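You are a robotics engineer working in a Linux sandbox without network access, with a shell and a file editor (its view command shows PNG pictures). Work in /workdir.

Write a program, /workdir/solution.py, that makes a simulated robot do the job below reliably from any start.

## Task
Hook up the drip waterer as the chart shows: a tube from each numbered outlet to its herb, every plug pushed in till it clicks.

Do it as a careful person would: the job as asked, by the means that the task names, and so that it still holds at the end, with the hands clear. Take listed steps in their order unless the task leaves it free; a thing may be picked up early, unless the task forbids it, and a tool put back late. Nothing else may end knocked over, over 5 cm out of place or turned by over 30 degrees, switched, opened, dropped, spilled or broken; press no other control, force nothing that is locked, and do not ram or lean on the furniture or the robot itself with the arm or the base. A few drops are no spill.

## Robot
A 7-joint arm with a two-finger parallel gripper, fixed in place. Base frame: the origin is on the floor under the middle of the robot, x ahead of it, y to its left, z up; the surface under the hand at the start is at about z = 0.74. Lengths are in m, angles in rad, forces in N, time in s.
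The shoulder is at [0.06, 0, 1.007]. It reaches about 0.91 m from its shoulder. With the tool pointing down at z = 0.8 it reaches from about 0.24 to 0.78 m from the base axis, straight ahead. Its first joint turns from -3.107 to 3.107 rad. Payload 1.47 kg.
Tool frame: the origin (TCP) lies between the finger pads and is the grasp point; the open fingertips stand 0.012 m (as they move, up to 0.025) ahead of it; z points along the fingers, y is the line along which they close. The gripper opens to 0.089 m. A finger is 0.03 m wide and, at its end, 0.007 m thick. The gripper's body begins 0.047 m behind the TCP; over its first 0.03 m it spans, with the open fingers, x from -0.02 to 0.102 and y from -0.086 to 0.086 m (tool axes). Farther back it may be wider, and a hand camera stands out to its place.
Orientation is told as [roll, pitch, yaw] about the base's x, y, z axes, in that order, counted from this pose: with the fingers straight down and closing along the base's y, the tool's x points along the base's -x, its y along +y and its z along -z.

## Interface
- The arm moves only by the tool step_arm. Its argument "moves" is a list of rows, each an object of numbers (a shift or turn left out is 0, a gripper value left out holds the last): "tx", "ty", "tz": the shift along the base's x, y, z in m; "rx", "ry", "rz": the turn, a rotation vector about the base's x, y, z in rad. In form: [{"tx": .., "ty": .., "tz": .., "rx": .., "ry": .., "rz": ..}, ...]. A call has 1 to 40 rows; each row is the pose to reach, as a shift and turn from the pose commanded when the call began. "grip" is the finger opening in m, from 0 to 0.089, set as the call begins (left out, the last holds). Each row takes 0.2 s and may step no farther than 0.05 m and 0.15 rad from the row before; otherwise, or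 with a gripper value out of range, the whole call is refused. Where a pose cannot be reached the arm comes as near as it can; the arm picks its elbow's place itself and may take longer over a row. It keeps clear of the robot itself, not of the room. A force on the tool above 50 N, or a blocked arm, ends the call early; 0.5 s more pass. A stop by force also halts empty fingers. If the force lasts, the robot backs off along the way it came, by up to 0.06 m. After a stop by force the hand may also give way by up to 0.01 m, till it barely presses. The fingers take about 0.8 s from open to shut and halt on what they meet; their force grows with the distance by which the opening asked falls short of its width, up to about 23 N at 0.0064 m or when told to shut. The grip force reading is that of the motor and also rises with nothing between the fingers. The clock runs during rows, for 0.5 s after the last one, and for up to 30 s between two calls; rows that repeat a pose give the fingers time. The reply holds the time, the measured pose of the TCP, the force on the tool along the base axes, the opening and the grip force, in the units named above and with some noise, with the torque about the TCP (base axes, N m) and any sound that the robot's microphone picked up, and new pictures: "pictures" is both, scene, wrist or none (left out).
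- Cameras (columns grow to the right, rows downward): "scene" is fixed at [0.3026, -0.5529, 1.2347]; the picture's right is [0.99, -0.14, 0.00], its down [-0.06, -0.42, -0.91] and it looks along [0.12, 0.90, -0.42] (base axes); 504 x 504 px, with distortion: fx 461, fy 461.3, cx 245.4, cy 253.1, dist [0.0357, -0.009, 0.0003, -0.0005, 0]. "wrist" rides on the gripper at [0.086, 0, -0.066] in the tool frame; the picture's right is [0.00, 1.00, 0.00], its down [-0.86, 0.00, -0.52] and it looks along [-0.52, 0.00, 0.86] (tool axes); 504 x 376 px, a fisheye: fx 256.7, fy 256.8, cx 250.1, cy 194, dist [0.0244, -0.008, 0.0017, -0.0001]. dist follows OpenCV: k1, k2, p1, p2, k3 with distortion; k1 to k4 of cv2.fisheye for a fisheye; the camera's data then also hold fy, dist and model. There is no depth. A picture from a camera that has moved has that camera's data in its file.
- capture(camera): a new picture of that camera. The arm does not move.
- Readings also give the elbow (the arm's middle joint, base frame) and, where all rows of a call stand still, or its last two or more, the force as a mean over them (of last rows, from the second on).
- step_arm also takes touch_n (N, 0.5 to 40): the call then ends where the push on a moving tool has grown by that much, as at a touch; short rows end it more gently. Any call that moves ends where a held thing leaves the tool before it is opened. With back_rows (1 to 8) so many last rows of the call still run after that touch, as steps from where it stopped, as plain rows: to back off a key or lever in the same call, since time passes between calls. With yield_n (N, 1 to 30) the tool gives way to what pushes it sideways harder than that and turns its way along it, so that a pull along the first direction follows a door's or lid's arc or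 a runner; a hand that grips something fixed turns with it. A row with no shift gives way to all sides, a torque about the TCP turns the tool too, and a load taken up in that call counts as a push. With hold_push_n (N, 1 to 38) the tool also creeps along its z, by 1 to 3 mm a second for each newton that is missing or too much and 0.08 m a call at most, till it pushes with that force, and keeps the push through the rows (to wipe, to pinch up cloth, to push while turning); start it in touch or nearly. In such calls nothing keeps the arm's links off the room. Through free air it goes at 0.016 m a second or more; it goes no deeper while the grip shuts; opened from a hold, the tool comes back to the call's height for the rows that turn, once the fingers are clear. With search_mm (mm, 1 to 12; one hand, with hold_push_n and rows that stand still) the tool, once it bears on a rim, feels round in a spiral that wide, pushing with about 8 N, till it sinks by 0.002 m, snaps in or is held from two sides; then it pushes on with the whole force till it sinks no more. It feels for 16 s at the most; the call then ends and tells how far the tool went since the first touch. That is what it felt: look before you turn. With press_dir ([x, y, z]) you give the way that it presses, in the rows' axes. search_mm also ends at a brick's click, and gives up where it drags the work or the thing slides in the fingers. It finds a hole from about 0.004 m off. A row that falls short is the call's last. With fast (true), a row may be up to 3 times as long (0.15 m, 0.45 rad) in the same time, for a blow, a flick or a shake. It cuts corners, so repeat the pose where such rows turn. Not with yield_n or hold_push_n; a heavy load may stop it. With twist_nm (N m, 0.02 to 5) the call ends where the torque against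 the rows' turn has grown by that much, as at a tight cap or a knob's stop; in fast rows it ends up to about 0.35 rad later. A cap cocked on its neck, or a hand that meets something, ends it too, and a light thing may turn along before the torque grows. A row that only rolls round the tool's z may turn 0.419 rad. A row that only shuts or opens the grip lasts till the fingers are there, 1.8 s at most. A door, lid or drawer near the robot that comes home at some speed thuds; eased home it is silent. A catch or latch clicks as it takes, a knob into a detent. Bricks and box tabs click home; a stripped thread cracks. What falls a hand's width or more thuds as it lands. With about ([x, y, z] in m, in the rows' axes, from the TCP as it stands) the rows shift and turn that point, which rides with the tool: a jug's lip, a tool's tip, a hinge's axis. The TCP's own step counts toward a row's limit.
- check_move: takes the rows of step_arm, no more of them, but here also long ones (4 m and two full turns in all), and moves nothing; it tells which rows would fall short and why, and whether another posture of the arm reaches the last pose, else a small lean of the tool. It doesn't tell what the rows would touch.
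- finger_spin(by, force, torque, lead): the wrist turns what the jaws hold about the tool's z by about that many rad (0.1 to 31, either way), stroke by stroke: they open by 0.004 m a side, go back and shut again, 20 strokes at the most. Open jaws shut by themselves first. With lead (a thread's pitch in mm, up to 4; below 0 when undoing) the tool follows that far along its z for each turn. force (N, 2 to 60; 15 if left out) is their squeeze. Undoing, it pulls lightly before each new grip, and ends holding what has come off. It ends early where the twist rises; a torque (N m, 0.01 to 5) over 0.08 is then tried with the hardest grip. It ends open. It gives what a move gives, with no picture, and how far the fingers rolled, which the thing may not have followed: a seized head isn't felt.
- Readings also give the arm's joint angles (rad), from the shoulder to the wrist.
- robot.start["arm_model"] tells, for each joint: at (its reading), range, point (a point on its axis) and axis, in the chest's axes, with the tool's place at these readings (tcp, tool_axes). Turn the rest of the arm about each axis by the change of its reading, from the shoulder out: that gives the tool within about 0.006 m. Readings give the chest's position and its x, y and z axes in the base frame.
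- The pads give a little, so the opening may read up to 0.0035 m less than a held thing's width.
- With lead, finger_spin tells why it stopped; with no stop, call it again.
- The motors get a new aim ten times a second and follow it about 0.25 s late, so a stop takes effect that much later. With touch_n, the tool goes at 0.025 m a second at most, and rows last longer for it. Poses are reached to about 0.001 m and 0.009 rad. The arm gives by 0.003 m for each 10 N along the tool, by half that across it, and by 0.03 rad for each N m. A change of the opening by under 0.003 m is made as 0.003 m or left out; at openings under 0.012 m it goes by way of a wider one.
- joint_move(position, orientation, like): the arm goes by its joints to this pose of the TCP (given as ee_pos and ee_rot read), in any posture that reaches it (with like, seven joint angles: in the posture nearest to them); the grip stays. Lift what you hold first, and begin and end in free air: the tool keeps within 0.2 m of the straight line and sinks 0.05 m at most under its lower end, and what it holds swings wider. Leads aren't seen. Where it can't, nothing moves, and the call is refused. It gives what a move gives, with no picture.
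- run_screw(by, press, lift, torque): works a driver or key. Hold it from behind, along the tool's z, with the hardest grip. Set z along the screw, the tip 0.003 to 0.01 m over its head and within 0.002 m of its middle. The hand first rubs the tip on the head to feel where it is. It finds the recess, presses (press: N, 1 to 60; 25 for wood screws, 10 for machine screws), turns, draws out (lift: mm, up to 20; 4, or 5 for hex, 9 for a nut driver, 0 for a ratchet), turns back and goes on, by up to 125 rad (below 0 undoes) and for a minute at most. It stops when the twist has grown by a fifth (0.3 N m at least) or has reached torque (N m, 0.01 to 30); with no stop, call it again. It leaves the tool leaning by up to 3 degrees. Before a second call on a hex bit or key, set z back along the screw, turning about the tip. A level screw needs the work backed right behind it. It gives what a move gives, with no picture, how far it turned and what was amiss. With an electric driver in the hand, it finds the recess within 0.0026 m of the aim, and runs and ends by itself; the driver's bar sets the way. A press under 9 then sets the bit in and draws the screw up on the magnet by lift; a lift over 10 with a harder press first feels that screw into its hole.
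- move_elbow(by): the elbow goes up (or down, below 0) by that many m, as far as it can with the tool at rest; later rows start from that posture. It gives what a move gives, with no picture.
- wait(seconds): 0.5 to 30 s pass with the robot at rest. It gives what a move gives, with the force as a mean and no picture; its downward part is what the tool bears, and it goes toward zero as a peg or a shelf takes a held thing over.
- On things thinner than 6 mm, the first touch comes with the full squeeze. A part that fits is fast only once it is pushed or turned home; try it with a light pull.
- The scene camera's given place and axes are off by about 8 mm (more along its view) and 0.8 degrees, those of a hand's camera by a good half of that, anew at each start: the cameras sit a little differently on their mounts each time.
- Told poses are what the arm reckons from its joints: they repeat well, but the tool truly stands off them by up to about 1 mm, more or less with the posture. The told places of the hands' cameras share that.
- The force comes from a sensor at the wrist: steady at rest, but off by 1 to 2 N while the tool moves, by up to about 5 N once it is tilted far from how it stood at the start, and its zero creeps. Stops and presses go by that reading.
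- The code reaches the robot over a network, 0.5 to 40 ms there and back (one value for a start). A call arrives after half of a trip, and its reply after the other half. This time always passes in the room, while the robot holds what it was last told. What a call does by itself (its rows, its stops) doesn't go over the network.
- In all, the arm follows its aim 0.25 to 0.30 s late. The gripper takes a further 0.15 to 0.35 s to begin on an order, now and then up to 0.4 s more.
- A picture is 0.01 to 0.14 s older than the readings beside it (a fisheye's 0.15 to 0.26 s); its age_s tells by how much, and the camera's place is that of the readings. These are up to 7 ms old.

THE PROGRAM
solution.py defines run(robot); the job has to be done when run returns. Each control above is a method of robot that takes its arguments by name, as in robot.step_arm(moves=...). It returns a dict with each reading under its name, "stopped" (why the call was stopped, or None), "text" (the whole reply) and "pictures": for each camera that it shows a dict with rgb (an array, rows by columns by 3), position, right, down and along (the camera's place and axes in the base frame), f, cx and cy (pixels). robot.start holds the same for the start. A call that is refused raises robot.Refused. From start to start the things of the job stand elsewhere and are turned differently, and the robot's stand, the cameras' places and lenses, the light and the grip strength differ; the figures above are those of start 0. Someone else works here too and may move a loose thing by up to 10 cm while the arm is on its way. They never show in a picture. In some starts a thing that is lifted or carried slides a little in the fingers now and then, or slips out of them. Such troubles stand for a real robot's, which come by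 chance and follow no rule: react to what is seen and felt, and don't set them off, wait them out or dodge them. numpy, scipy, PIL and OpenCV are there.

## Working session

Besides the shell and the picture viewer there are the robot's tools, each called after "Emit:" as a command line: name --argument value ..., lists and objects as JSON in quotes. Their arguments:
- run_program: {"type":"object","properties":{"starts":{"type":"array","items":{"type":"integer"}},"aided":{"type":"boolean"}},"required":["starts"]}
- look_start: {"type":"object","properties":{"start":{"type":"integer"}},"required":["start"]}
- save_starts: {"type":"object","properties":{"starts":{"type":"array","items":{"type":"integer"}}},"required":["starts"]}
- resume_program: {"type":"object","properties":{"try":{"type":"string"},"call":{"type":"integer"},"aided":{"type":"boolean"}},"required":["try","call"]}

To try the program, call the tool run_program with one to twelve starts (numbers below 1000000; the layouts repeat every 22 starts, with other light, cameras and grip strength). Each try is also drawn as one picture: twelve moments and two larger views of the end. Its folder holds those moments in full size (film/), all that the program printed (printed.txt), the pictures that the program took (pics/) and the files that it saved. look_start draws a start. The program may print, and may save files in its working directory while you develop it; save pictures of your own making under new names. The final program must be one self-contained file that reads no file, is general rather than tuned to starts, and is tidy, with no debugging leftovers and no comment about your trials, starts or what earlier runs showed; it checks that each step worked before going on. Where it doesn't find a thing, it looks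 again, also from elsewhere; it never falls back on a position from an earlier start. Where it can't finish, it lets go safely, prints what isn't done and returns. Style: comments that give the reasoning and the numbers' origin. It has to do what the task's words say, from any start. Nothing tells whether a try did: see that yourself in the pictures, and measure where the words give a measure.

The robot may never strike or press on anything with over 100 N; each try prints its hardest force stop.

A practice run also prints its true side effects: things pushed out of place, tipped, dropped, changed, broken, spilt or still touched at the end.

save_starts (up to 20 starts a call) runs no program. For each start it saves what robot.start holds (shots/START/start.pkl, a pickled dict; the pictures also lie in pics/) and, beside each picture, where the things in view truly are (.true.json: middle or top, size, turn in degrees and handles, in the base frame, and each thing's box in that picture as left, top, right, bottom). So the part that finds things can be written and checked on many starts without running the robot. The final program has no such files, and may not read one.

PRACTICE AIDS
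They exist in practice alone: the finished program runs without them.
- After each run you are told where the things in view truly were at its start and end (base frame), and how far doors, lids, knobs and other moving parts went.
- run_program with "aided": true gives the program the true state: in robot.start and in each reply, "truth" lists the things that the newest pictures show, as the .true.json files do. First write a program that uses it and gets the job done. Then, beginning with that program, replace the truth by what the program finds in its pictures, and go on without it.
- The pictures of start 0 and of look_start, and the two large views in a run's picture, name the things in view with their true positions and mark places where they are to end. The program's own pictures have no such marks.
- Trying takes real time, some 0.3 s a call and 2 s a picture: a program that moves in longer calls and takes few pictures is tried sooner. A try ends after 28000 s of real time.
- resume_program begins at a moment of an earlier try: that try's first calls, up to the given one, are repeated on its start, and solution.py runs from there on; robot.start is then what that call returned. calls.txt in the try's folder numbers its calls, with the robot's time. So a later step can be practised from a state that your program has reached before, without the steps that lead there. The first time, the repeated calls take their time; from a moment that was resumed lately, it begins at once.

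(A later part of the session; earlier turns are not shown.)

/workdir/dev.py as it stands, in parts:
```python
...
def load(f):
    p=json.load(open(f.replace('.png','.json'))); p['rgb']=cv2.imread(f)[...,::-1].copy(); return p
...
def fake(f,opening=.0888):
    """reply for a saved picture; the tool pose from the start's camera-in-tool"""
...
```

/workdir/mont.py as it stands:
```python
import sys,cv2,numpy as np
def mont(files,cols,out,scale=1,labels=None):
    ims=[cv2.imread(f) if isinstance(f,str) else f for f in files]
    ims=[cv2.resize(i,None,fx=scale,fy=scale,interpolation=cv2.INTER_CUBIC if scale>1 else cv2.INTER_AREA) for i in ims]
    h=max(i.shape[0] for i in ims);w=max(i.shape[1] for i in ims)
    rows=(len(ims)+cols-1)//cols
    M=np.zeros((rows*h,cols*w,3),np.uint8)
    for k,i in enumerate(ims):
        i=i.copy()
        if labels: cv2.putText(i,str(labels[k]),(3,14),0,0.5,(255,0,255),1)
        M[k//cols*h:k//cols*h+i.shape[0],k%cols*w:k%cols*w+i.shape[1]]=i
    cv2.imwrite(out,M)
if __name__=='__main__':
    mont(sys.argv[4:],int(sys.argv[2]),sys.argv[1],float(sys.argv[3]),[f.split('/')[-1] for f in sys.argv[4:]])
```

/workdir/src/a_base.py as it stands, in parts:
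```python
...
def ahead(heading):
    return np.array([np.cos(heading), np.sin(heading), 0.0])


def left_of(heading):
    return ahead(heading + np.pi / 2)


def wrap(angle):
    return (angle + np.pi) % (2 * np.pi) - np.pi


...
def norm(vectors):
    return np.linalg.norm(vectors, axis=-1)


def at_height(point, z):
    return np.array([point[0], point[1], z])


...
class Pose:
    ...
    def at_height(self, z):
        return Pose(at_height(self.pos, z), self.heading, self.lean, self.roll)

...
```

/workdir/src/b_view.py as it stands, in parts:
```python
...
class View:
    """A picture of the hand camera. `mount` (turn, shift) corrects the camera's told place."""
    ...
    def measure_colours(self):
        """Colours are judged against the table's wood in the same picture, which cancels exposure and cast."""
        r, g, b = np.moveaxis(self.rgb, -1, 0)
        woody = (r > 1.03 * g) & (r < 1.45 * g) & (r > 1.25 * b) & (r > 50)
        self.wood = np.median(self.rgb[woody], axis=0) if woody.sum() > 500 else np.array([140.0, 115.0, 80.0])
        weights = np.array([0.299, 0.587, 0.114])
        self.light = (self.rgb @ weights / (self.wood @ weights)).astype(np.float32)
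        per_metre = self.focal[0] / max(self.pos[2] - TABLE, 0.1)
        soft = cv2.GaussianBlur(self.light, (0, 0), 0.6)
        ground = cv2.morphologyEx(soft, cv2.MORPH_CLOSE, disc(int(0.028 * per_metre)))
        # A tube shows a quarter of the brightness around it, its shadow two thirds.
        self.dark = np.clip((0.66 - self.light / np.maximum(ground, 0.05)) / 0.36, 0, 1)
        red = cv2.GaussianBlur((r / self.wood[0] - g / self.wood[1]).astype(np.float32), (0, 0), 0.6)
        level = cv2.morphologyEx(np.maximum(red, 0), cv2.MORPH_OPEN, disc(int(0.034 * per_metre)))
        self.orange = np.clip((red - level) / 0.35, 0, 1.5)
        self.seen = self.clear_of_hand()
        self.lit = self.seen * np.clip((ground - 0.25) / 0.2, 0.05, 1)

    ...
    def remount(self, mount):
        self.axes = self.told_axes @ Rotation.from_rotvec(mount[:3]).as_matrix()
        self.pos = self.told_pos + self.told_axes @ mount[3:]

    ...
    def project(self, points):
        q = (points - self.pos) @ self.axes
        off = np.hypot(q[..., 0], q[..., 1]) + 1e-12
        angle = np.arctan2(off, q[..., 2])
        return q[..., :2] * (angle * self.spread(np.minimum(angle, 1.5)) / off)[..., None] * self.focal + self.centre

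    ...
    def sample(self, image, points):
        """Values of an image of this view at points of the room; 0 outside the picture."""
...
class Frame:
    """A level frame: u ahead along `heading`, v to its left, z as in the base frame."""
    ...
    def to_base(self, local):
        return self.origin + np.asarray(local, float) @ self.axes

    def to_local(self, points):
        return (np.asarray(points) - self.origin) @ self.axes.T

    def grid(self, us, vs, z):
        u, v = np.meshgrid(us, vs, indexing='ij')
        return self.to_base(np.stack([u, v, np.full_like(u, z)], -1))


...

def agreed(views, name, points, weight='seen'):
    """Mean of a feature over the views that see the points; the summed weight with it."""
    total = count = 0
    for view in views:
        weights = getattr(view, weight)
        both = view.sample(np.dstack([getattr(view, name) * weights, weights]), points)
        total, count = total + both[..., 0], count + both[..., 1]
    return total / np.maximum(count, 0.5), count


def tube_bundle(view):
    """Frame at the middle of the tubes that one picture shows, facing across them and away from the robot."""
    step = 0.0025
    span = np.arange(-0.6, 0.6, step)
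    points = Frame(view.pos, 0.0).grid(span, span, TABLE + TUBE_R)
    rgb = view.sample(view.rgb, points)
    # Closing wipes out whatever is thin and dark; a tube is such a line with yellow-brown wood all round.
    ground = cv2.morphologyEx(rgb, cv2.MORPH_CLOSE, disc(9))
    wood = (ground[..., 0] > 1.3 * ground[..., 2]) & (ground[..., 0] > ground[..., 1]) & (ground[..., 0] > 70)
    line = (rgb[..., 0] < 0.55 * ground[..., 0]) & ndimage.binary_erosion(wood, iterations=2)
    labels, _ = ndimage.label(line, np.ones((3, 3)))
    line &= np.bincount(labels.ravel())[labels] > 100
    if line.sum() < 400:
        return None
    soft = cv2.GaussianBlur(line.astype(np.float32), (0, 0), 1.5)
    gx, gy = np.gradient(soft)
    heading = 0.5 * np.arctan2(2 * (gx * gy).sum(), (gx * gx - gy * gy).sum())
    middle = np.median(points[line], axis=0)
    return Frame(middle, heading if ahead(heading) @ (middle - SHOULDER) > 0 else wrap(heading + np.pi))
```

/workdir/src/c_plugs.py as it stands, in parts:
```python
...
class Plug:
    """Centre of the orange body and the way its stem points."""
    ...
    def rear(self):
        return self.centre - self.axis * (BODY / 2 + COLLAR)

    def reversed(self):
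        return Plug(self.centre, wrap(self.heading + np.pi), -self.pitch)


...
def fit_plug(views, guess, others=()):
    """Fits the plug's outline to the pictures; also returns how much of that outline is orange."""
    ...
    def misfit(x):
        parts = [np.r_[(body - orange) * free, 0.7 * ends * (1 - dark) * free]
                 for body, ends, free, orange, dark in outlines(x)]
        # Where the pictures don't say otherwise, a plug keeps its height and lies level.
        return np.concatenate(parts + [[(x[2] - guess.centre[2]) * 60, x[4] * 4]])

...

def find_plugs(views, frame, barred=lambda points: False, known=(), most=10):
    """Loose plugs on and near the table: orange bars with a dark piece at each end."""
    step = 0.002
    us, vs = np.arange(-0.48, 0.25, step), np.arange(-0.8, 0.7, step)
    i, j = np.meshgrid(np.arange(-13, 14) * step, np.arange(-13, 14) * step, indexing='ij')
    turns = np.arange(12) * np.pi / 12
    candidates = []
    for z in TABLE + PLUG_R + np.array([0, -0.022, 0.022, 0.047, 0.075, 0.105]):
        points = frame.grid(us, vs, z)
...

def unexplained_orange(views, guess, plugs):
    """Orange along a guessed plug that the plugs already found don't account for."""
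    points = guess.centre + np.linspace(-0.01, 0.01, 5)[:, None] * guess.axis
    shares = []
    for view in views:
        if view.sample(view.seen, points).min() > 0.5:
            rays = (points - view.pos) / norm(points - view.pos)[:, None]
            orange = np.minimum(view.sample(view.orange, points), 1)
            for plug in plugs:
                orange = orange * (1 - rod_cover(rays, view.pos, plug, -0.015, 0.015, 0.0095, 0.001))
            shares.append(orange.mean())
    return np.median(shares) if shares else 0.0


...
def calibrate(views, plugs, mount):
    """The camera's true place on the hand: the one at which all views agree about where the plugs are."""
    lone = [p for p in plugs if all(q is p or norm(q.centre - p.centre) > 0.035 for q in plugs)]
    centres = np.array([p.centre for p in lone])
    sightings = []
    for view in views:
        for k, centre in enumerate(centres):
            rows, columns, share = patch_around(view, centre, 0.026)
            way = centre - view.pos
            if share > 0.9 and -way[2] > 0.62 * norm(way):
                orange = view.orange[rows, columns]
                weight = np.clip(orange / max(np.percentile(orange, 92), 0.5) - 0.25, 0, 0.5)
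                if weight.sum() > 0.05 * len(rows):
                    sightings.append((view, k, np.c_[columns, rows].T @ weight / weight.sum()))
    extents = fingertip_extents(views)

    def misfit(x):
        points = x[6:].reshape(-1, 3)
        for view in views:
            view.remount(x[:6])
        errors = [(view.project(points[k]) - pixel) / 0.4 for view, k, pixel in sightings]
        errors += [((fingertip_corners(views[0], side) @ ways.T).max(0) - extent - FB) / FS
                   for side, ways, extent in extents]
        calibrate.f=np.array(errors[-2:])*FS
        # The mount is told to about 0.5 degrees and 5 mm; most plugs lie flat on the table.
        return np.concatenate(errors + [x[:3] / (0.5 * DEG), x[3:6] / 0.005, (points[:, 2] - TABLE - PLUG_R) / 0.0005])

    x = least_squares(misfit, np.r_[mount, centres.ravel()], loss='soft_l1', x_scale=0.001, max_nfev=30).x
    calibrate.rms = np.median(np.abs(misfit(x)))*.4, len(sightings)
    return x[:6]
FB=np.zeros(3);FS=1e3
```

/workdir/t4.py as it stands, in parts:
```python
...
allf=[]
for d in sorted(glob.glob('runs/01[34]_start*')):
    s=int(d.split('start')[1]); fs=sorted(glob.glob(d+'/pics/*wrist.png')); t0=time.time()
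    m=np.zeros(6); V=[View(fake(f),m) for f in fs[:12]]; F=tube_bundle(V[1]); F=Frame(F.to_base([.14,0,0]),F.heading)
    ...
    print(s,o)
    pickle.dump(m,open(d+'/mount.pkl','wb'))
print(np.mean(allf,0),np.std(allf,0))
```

```bash
cd /workdir && python3 - <<'EOF'
s=open('src/c_plugs.py').read()
s=s.replace(''' - extent - FB) / FS''',''' - extent) / 0.5''').replace('''        calibrate.f=np.array(errors[-2:])*FS\n''','').replace('FB=np.zeros(3);FS=1e3\n','')
s=s.replace('''    calibrate.rms = np.median(np.abs(misfit(x)))*.4, len(sightings)
    return x[:6]''','''    for view in views:
        view.remount(x[:6])
    return x[:6]''')
a=s.index('def find_plugs'); b=s.index('def unexplained_orange')
s=s[:a]+'''def find_plugs(survey, barred=lambda point: False, known=(), most=10):
    """Loose plugs on and near the table: orange bars with a dark piece at each end."""
    views, span = survey.views, np.arange(-17, 18) * survey.STEP
    i, j = np.meshgrid(span, span, indexing='ij')
    turns, body_kernels, end_kernels = np.arange(12) * np.pi / 12, [], []
    for turn in turns:
        along, beside = np.abs(i * np.cos(turn) + j * np.sin(turn)), np.abs(j * np.cos(turn) - i * np.sin(turn))
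        body = (along < 0.012) & (beside < 0.006)
        flank = (along < 0.012) & (beside > 0.010) & (beside < 0.016)
        ends = (along > 0.015) & (along < 0.023) & (beside < 0.003)
        body_kernels.append((body / body.sum() - 0.5 * flank / flank.sum() - 0.5 * ends / ends.sum()).ravel())
        end_kernels.append(0.3 * (ends / ends.sum()).ravel())
    candidates = []
    for lift in (0, -0.022, 0.022, 0.047, 0.075, 0.105):
        z = TABLE + PLUG_R + lift
        (orange, count), (dark, _) = survey.level('orange', z), survey.level('dark', z)
        orange = np.minimum(orange, 1)
        spots = np.argwhere(((cv2.blur(orange, (7, 7)) > 0.4) & (count > 1.2))[17:-17, 17:-17])
        windows = [np.lib.stride_tricks.sliding_window_view(m, i.shape)[tuple(spots.T)].reshape(len(spots), i.size)
                   for m in (orange, dark)]
        scores = windows[0] @ np.array(body_kernels).T + windows[1] @ np.array(end_kernels).T
        best = np.zeros(orange.shape)
        best[tuple(spots.T)] = scores.max(1)
        for k in np.nonzero((scores.max(1) > 0.35) & (best == ndimage.maximum_filter(best, 7))[tuple(spots.T)])[0]:
            guess = Plug(survey.point(spots[k] + 17, z), survey.frame.heading + turns[scores[k].argmax()])
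            candidates.append((scores[k].max() + 0.1 * (lift == 0), guess))
    plugs = []
    for _, guess in sorted(candidates, key=lambda c: -c[0])[:80]:
        taken = list(known) + plugs
        if len(plugs) < most and not barred(guess.centre) and unexplained_orange(views, guess, taken) > 0.35:
            plug, share = fit_plug(views, guess, taken)
            if share > 0.55 and not barred(plug.centre) and all(norm(plug.centre - p.centre) > 0.011 for p in taken):
                plugs.append(plug)
    return plugs


'''+s[b:]
open('src/c_plugs.py','w').write(s)
s=open('src/b_view.py').read()
a=s.index('def agreed'); b=s.index('def tube_bundle')
s=s[:a]+'''class Survey:
    """Several views laid over one another at any height: things at that height coincide, others smear out."""
    STEP = 0.0015
    CORNER = np.array([-0.48, -0.80])
    SHAPE = (490, 1000)
    PITCH = 1 / 280     # of the straightened pictures, in metres aside per metre down

    def __init__(self, views, frame):
        self.views, self.frame, self.layers = views, frame, []
        for view in views:
            rays = frame.grid(np.arange(-400, 400) * self.PITCH, np.arange(-520, 520) * self.PITCH, -1.0) - frame.origin
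            pixels = view.project(view.pos + rays).astype(np.float32)
            readable = view.lit * (1 - 0.9 * np.minimum(view.orange, 1))
            features = dict(orange=(view.orange, view.seen), light=(np.minimum(view.light, 0.8), view.seen),
                            dark=(view.dark, readable), no_tube=((1 - view.dark) ** 2, readable))
            self.layers.append({name: cv2.remap(np.dstack([value * weight, weight]), pixels, None, cv2.INTER_LINEAR)
                                for name, (value, weight) in features.items()})

    def level(self, name, z):
        """Mean of a feature over the views that see it, and the number of those views."""
        total = np.zeros(self.SHAPE + (2,), np.float32)
        for view, layers in zip(self.views, self.layers):
            u, v, height = self.frame.to_local(view.pos)
            scale = 1 / ((height - z) * self.PITCH)
            warp = np.array([[self.STEP * scale, 0, (self.CORNER[1] - v) * scale + 520],
                             [0, self.STEP * scale, (self.CORNER[0] - u) * scale + 400]])
            total += cv2.warpAffine(layers[name], warp, self.SHAPE[::-1], flags=cv2.INTER_LINEAR | cv2.WARP_INVERSE_MAP)
        return total[..., 0] / np.maximum(total[..., 1], 1e-3), total[..., 1]

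    def point(self, cell, z):
        uv = self.CORNER + np.asarray(cell) * self.STEP
        return self.frame.to_base(np.concatenate([uv, np.full(uv.shape[:-1] + (1,), z)], -1))

    def cell(self, points):
        return (self.frame.to_local(points)[..., :2] - self.CORNER) / self.STEP


'''+s[b:]
s=s.replace("self.dark = np.clip((0.66 - self.light / np.maximum(ground, 0.05)) / 0.36, 0, 1)","self.dark = np.clip((0.66 - self.light / np.maximum(ground, 0.05)) / 0.42, 0, 1)")
open('src/b_view.py','w').write(s)
EOF
cat > src/d_boxes.py <<'EOF'


# ---------------------------------------------------------------- the waterer and the herb boxes

class Socket:
    def __init__(self, box, offset):
        self.box, self.offset = box, offset
        self.name = None
        self.plugged = False

    @property
    def mouth(self):
        return self.box.frame.to_base([0, self.offset, SOCKET_Z])

    @property
    def heading(self):
        return self.box.frame.heading

    def seated_plug(self):
        plug = Plug(self.mouth - ahead(self.heading) * BODY / 2, self.heading)
        plug.socket = self
        return plug


class Box:
    """A row of sockets on a body. The frame lies in the middle of the mouths and faces into them."""

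    def __init__(self, name, count, spacing, width, depth, front_top, top):
        self.name, self.width, self.depth, self.front_top, self.top = name, width, depth, front_top, top
        self.sockets = [Socket(self, ((count - 1) / 2 - k) * spacing) for k in range(count)]     # left to right
        self.offsets = np.array([socket.offset for socket in self.sockets])
        self.frame = None

    def blocks(self):
        """Lowest and highest corner of the blocks that make up the box, in its own frame."""
        half = self.width / 2
        return ([([CUBE, -half, TABLE], [self.depth, half, self.front_top]),
                 ([0.05, -half, TABLE], [self.depth, half, self.top])]
                + [([0, v - CUBE / 2, SOCKET_Z - CUBE / 2], [CUBE, v + CUBE / 2, SOCKET_Z + CUBE / 2]) for v in self.offsets])

    def distance(self, points):
        local = self.frame.to_local(points)
        return np.min([norm(np.maximum(np.maximum(low - local, local - high), 0)) for low, high in self.blocks()], axis=0)


def make_boxes():
    return [Box('waterer', 5, 0.04, 0.21, 0.184, TABLE + 0.090, TABLE + 0.140),
            Box('long herb box', 3, 0.11, 0.34, 0.154, TABLE + 0.102, TABLE + 0.160),
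            Box('short herb box', 2, 0.12, 0.245, 0.154, TABLE + 0.102, TABLE + 0.160)]


def cube_contrast(views, frame, offsets, shifts):
    """Brightness step across the outline of the black socket cubes, for each shift (u, v, turn) of the frame."""
    along = np.array([-0.006, -0.003, 0.0, 0.003, 0.006])
    total, count = np.zeros(len(shifts)), 0
    cos, sin = np.cos(shifts[:, 2:]), np.sin(shifts[:, 2:])
    for view in views:
        eye = frame.to_local(view.pos)
        gap = max(0.0007, 1.3 * (eye[2] - SOCKET_Z) / view.focal[0])
        pairs = []
        for v, normal in itertools.product(offsets, np.array([[-1.0, 0, 0], [0, 1, 0], [0, -1, 0]])):
            edge = np.array([CUBE / 2, v, SOCKET_Z]) + normal * CUBE / 2
            if norm((eye - edge)[:2]) < 1.1 * (eye[2] - SOCKET_Z):
                # A face that is turned toward the camera ends at its lower edge.
                edge = edge + UP * CUBE / 2 * (-1 if (eye - edge) @ normal > 0 else 1)
                points = edge + along[:, None] * np.cross(normal, UP)
                pairs += list(np.stack([points - normal * gap, points + normal * gap], 1))
        if pairs:
            u, v, z = np.reshape(pairs, (-1, 3)).T
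            points = frame.to_base(np.stack([u * cos - v * sin + shifts[:, :1], u * sin + v * cos + shifts[:, 1:2],
                                             z + 0 * cos], -1))
            light, seen = np.moveaxis(view.sample(np.dstack([np.minimum(view.light, 0.8), view.seen]), points), -1, 0)
            clear = seen.reshape(len(shifts), -1, 2).mean((0, 2)) > 0.9
            total += (light[:, 1::2] - light[:, ::2]) @ clear
            count += clear.sum()
    return total / max(count, 1)


def settle_frame(views, frame, offsets, reach, turn):
    """Shifts and turns a box's frame until its cubes' outline fits; returns it with the contrast found."""
    for _ in range(3):
        steps = np.linspace(-1, 1, 9)
        shifts = np.array(list(itertools.product(steps * reach, steps * reach, steps * turn if turn else [0.0])))
        contrast = cube_contrast(views, frame, offsets, shifts)
        best = np.argmax(contrast - 1e-3 * norm(shifts / [reach, reach, turn or 1]))
        frame = Frame(frame.to_base([*shifts[best, :2], 0]), frame.heading + shifts[best, 2])
        reach, turn = reach / 3, turn / 3
    return frame, contrast[best]


def find_boxes(survey, boxes):
    """Places each box by its row of black cubes; False if one of them isn't to be seen."""
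    light, count = survey.level('light', SOCKET_Z + CUBE / 2)
    light[count < 0.7] = 0.3
    i, j = np.abs(np.meshgrid(*[np.arange(-14, 15) * survey.STEP] * 2, indexing='ij'))
    core = (i < 0.007) & (j < 0.007)
    flank = (i < 0.007) & (j > 0.014)
    front = (np.arange(-14, 15)[:, None] * survey.STEP < -0.014) & (j < 0.012)
    inside = cv2.filter2D(light, -1, core / core.sum())
    cubes = cv2.filter2D(light, -1, 0.6 * flank / flank.sum() + 0.4 * front / front.sum()) - inside
    cubes = np.clip(cubes - 2 * np.maximum(inside - 0.3, 0), 0, 0.4)
    peaks = survey.point(np.argwhere((cubes > 0.12) & (cubes == ndimage.maximum_filter(cubes, 9))), 0.0)
    cubes = ndimage.maximum_filter(cubes, 3)
    found = []
    for box in boxes:
        frames = [Frame(peak - ahead(heading) * CUBE / 2 - left_of(heading) * offset, heading)
                  for peak in peaks for offset in box.offsets[[0, -1]]
                  for heading in survey.frame.heading + np.arange(-40, 41, 2) * DEG]
        if not frames:
            return False
        centres = np.array([f.to_base([[CUBE / 2, v, SOCKET_Z] for v in box.offsets]) for f in frames])
        strength = ndimage.map_coordinates(cubes, np.moveaxis(survey.cell(centres), -1, 0), order=1)
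        for other in found:
            strength *= other.distance(centres) > 0.008
        score = strength.mean(1) + strength.min(1)
        tried = []
        for k in np.argsort(-score)[:200]:
            if len(tried) < 3 and score[k] > 0.6 * score.max() and all(norm(frames[k].origin - f.origin) > 0.01 for f, _ in tried):
                frame, contrast = settle_frame(survey.views, frames[k], box.offsets, 0.006, 4 * DEG)
                tried.append((frame, contrast + score[k]))
        frame, quality = max(tried, key=lambda t: t[1], default=(None, 0))
        box.quality = [round(float(t[1]), 2) for t in tried]
        if quality < 0.4:
            return False
        box.frame = frame
        found.append(box)
    return True
EOF
cat > src/e_tubes.py <<'EOF'


# ---------------------------------------------------------------- tubes

class Tracer:
    """Follows tubes through a block of space in which each cell tells how far the views agree on 'dark line'."""
    LAYER = 0.004
    LAYERS = 26
    STEPS = 70
    FLOOR = TABLE + TUBE_R

    def __init__(self, survey, boxes):
        self.survey = survey
        self.cost = np.empty((self.LAYERS,) + survey.SHAPE, np.float32)
        cells = survey.point(np.moveaxis(np.indices(survey.SHAPE), 0, -1), 0.0)
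        solid = np.zeros(survey.SHAPE, bool)
        for box in boxes:
            u, v, _ = np.moveaxis(box.frame.to_local(cells), -1, 0)
            solid |= (u > CUBE - 0.002) & (u < box.depth) & (np.abs(v) < box.width / 2)
        for k in range(self.LAYERS):
            doubt, count = survey.level('no_tube', self.FLOOR + k * self.LAYER)
            # Where no view can tell, a tube is neither likely nor ruled out.
            self.cost[k] = np.sqrt((doubt * count + 0.3 * 0.3) / (count + 0.3))
            self.cost[k][solid] = 1.0

    def cost_at(self, points):
        cell = self.survey.cell(points)
        layer = (points[..., 2] - self.FLOOR) / self.LAYER
        return ndimage.map_coordinates(self.cost, [layer, cell[..., 0], cell[..., 1]], order=1, mode='nearest')

    def follow(self, start, targets):
        """Beam search from a plug's rear; for each target plug the cheapest path of about one tube's length."""
        stride = TUBE_LENGTH / self.STEPS
        turns, tilts = (a.ravel() * DEG for a in np.meshgrid([0, 6, -6, 13, -13, 22, -22], [0, 9, -9]))
        bending = 0.5 * (turns / (22 * DEG)) ** 2 + 0.12 * (tilts / (9 * DEG)) ** 2
        pos = at_height(start.rear, max(start.rear[2], self.FLOOR))[None]
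        yaw, pitch, cost = np.array([start.heading + np.pi]), np.array([-start.pitch]), np.zeros(1)
        ends = np.array([at_height(t.rear, max(t.rear[2], self.FLOOR)) for t in targets])
        history, arrivals = [(pos, None)], {}
        for step in range(1, self.STEPS + 6):
            parent = np.repeat(np.arange(len(pos)), len(turns))
            yaw, pitch = (yaw[:, None] + turns).ravel(), (pitch[:, None] + tilts).ravel()
            way = np.c_[np.cos(yaw) * np.cos(pitch), np.sin(yaw) * np.cos(pitch), np.sin(pitch)]
            new = pos[parent] + stride * way
            pitch[new[:, 2] < self.FLOOR] = 0.0
            new[:, 2] = np.maximum(new[:, 2], self.FLOOR)
            doubt = (self.cost_at(new) + self.cost_at((new + pos[parent]) / 2)) / 2
            cost = cost[parent] + np.tile(bending, len(pos)) + doubt + 2 * doubt ** 2 + 2 * (new[:, 2] - self.FLOOR)
            # Of paths that reach the same spot in the same direction only the cheapest goes on.
            order = np.argsort(cost)
            order = order[cost[order] < cost.min() + 22]
            key = np.round(np.c_[new[order] / [0.0035, 0.0035, 0.008], yaw[order] / 0.25]).astype(np.int64)
            first = np.unique(key @ [10 ** 9, 10 ** 6, 10 ** 3, 1], return_index=True)[1]
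            keep = order[np.sort(first)[:700]]
            pos, yaw, pitch, cost = new[keep], yaw[keep], pitch[keep], cost[keep]
            history.append((pos, parent[keep]))
            if step >= self.STEPS - 6:
                for k, target in enumerate(targets):
                    gap = ends[k] - pos
                    left = gap @ ahead(target.heading)
                    total = (cost * self.STEPS / step + (gap @ left_of(target.heading) / 0.002) ** 2 + (gap[:, 2] / 0.006) ** 2
                             + (wrap(yaw - target.heading) / 0.35) ** 2 + 99 * (np.abs(left) > 0.6 * stride)
                             + ((step * stride + left - TUBE_LENGTH) / 0.007) ** 2)
                    best = total.argmin()
                    if total[best] < arrivals.get(k, (np.inf,))[0]:
                        arrivals[k] = (total[best], step, best, step * stride + left[best])
        results = []
        for k in range(len(targets)):
            total, step, index, length = arrivals[k]
            path = []
            for points, parent in history[step::-1]:
                path.append(points[index])
                index = None if parent is None else parent[index]
            results.append((min(total, 200.0), np.array(path[::-1]), length))
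        return results


def pairings(items):
    if not items:
        yield []
    for k in range(1, len(items)):
        for rest in pairings(items[1:k] + items[k + 1:]):
            yield [(items[0], items[k])] + rest


def link_plugs(tracer, plugs, bias=lambda a, b: 0.0):
    """Pairs the plugs up by their tubes, and turns each the right way round. Returns the pairings, best first."""
    ends = []
    for k, plug in enumerate(plugs):
        options = [plug] if plug.socket else [plug, plug.reversed()]
        # The tube's end is the one where the dark goes on beyond the length of a stem.
        doubts = [tracer.cost_at(p.rear - np.array([0.008, 0.012, 0.016])[:, None] * p.axis).mean() for p in options]
        ends += [(k, p) for p, doubt in zip(options, doubts) if doubt < min(doubts) + 0.3]
    found = [tracer.follow(end, [p for _, p in ends]) for _, end in ends]
    links = {}
    for a, b in itertools.combinations(range(len(ends)), 2):
        (there, path, length), (back, back_path, _) = found[a][b], found[b][a]
        cost = min(there, back) + min(abs(there - back), 8) / 2 + bias(plugs[ends[a][0]], plugs[ends[b][0]])
        if cost < links.get((ends[a][0], ends[b][0]), (np.inf,))[0]:
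            links[ends[a][0], ends[b][0]] = (cost, ends[a][1], ends[b][1], path if there <= back else back_path[::-1], length)
    ranked = sorted((sum(links[pair][0] for pair in pairing), pairing) for pairing in pairings(list(range(len(plugs)))))
    for pair in ranked[0][1]:
        cost, first, second, path, length = links[pair]
        for k, end, mate, points in ((pair[0], first, pair[1], path), (pair[1], second, pair[0], path[::-1])):
            plugs[k].heading, plugs[k].pitch, plugs[k].mate, plugs[k].tube = end.heading, end.pitch, plugs[mate], points
            plugs[k].cost, plugs[k].length = cost, length
    return ranked
EOF
cat >> dev.py <<'EOF'
def draw(S,boxes,P,name='light',z=.7428):
    M=S.level(name,z)[0]; M=cv2.cvtColor(np.clip(M*300,0,255).astype(np.uint8),cv2.COLOR_GRAY2BGR)
    c=lambda p:(S.cell(np.array(p))[...,::-1]*16).astype(np.int32)
    for b in boxes:
        if b.frame:
            for lo,hi in b.blocks(): cv2.polylines(M,[c(b.frame.to_base([[lo[0],lo[1],0],[lo[0],hi[1],0],[hi[0],hi[1],0],[hi[0],lo[1],0]]))],True,(255,255,0),1,16,4)
    cols=[(0,0,255),(0,255,0),(255,80,0),(0,255,255),(255,0,255)]; k=0
    for i,p in enumerate(P):
        cv2.line(M,tuple(c(p.centre-p.axis*.013)),tuple(c(p.centre+p.axis*.024)),(0,120,255),2,16,4)
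        if p.mate is not None and p.mate in P[i:]: cv2.polylines(M,[c(p.tube)],False,cols[k%5],1,16,4); k+=1
    return M[::-1,::-1][110:430,120:900].copy()
EOF
cat > t6.py <<'EOF'
from dev import *
import time
core(globals())
out=[]
for d in sorted(glob.glob('runs/01[34]_start*')):
    s=int(d.split('start')[1]); fs=sorted(glob.glob(d+'/pics/*wrist.png')); t0=time.time()
    m=pickle.load(open(d+'/mount.pkl','rb')); V=[View(fake(f),m) for f in fs[:12]]; F=tube_bundle(V[1]); F=Frame(F.to_base([.14,0,0]),F.heading)
    S=Survey(V[2:10],F); B=make_boxes(); ok=find_boxes(S,B); t1=time.time()
    P=find_plugs(S,most=14); t2=time.time()
    T=Tracer(S,B); R=link_plugs(T,P)
    print(s,ok,[b.quality for b in B],len(P),[round(p.cost) for p in P if p.mate in P[P.index(p):]],[round(p.length*1e3) for p in P if p.mate in P[P.index(p):]],'margin %.0f'%(R[1][0]-R[0][0]),'t %.1f %.1f %.1f'%(t1-t0,t2-t1,time.time()-t2))
    if s==22: print([(k.mouth[:2].round(4).tolist()) for b in B for k in b.sockets])
    if s in(25,27,31,34,36,38,40,42): out.append(draw(S,B,P))
mont(out,2,'v/a.png',1.25)
EOF
python3 t6.py
```

```text
22 True [[0.7, 0.6, 0.61], [0.89, 0.62, 0.6], [1.15, 0.82, 0.81]] 10 [26, 25, 23, 25, 26] [556, 556, 557, 557, 556] margin 194 t 4.4 1.1 4.2
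[[0.4953, 0.738], [0.4981, 0.6981], [0.5009, 0.6582], [0.5036, 0.6183], [0.5064, 0.5784], [0.4816, 0.1527], [0.468, 0.0435], [0.4543, -0.0656], [0.4598, 0.6761], [0.4681, 0.5564]]
23 True [[0.62, 0.63, 0.47], [0.6, 0.58, 0.61], [1.16, 0.8, 0.75]] 10 [23, 23, 21, 23, 23] [557, 557, 557, 557, 557] margin 76 t 3.7 1.1 4.7
24 True [[0.8, 0.73, 0.72], [0.76, 0.73, 0.91], [1.17]] 10 [26, 22, 24, 26, 23] [558, 556, 557, 556, 558] margin 205 t 4.4 1.0 4.5
25 True [[0.74, 0.64, 0.7], [0.63, 0.66, 0.65], [1.21]] 10 [20, 23, 23, 23, 19] [559, 558, 557, 558, 557] margin 36 t 4.2 1.0 4.7
26 True [[0.85, 0.72, 0.49], [0.69, 0.63, 0.6], [1.23, 0.92, 0.78]] 10 [25, 24, 21, 22, 22] [559, 557, 556, 559, 557] margin 29 t 4.2 1.0 4.3
27 True [[0.87, 0.72, 0.75], [0.74, 0.71, 0.66], [1.12, 0.76, 0.54]] 10 [20, 24, 21, 24, 23] [557, 557, 558, 557, 557] margin 19 t 3.7 1.0 4.0
28 True [[0.79, 0.71, 0.7], [0.71, 0.67, 0.63], [0.98]] 10 [25, 23, 27, 25, 24] [557, 557, 558, 557, 558] margin 1 t 4.1 1.0 4.0
29 True [[0.69, 0.74, 0.73], [0.83, 0.71, 0.68], [0.84, 0.6, 0.58]] 10 [29, 27, 26, 28, 26] [557, 558, 558, 558, 558] margin 21 t 4.4 1.0 4.6
30 True [[0.91, 0.75, 0.74], [0.96, 0.77, 0.77], [1.18]] 10 [28, 27, 28, 27, 26] [557, 558, 558, 558, 558] margin 224 t 4.9 1.0 4.4
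31 True [[0.74, 0.66, 0.61], [0.69, 0.68, 0.63], [1.16, 1.08, 1.08]] 10 [26, 27, 24, 24, 34] [559, 559, 558, 558, 560] margin 60 t 4.0 1.1 4.3
32 True [[0.91, 0.53, 0.73], [1.07, 0.76, 0.61], [1.16]] 10 [25, 24, 23, 25, 24] [557, 557, 558, 557, 557] margin 350 t 4.4 1.0 4.3
33 True [[0.96, 0.75, 0.67], [0.91, 0.78, 0.73], [1.03, 0.83, 0.78]] 10 [28, 27, 29, 26, 29] [558, 558, 558, 557, 557] margin 26 t 4.0 1.0 4.0
34 True [[0.61, 0.67, 0.59], [0.6, 0.71, 0.56], [1.03, 0.74, 0.58]] 10 [23, 23, 21, 23, 22] [556, 557, 558, 558, 557] margin 15 t 3.3 1.0 4.6
35 True [[0.6, 0.72, 0.59], [0.72, 0.86, 0.66], [0.98, 0.9, 0.89]] 10 [24, 26, 24, 27, 24] [557, 559, 558, 559, 558] margin 146 t 3.3 1.1 4.4
36 True [[0.69, 0.64, 0.68], [0.73, 0.75, 0.74], [1.13, 0.9]] 10 [30, 31, 25, 25, 32] [559, 556, 558, 554, 557] margin 62 t 3.6 1.1 4.1
37 True [[0.93, 0.55, 0.69], [0.76, 0.65, 0.67], [0.89, 0.8, 0.78]] 10 [25, 23, 24, 25, 25] [559, 556, 558, 560, 558] margin 192 t 3.6 1.1 4.1
38 True [[0.77, 0.74, 0.72], [0.94, 0.73, 0.44], [1.03, 1.01, 0.93]] 10 [33, 19, 24, 33, 20] [560, 557, 557, 557, 559] margin 235 t 3.9 1.0 4.0
39 True [[0.58, 0.61, 0.47], [0.65, 0.62, 0.48], [1.1, 0.9, 0.66]] 10 [24, 25, 23, 21, 21] [558, 558, 557, 557, 554] margin 7 t 3.3 1.0 4.7
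40 True [[0.88, 0.56, 0.72], [0.77, 0.65, 0.61], [0.99, 0.86, 0.73]] 10 [35, 40, 38, 40, 44] [556, 554, 558, 556, 557] margin 25 t 3.9 1.1 4.1
41 True [[0.89, 0.63, 0.64], [0.94, 0.86, 0.79], [0.9, 0.87, 1.04]] 10 [24, 27, 22, 22, 22] [558, 557, 557, 557, 557] margin 204 t 4.1 1.0 3.8
42 True [[0.99, 0.64, 0.6], [0.62, 0.65, 0.56], [1.06, 0.9, 0.89]] 10 [33, 35, 30, 37, 36] [556, 561, 557, 557, 556] margin 16 t 3.4 1.1 3.9
43 True [[0.74, 0.65, 0.46], [0.65, 0.65, 0.49], [1.1, 0.96]] 10 [27, 24, 24, 25, 22] [557, 557, 559, 556, 557] margin 19 t 4.3 1.1 4.4
```

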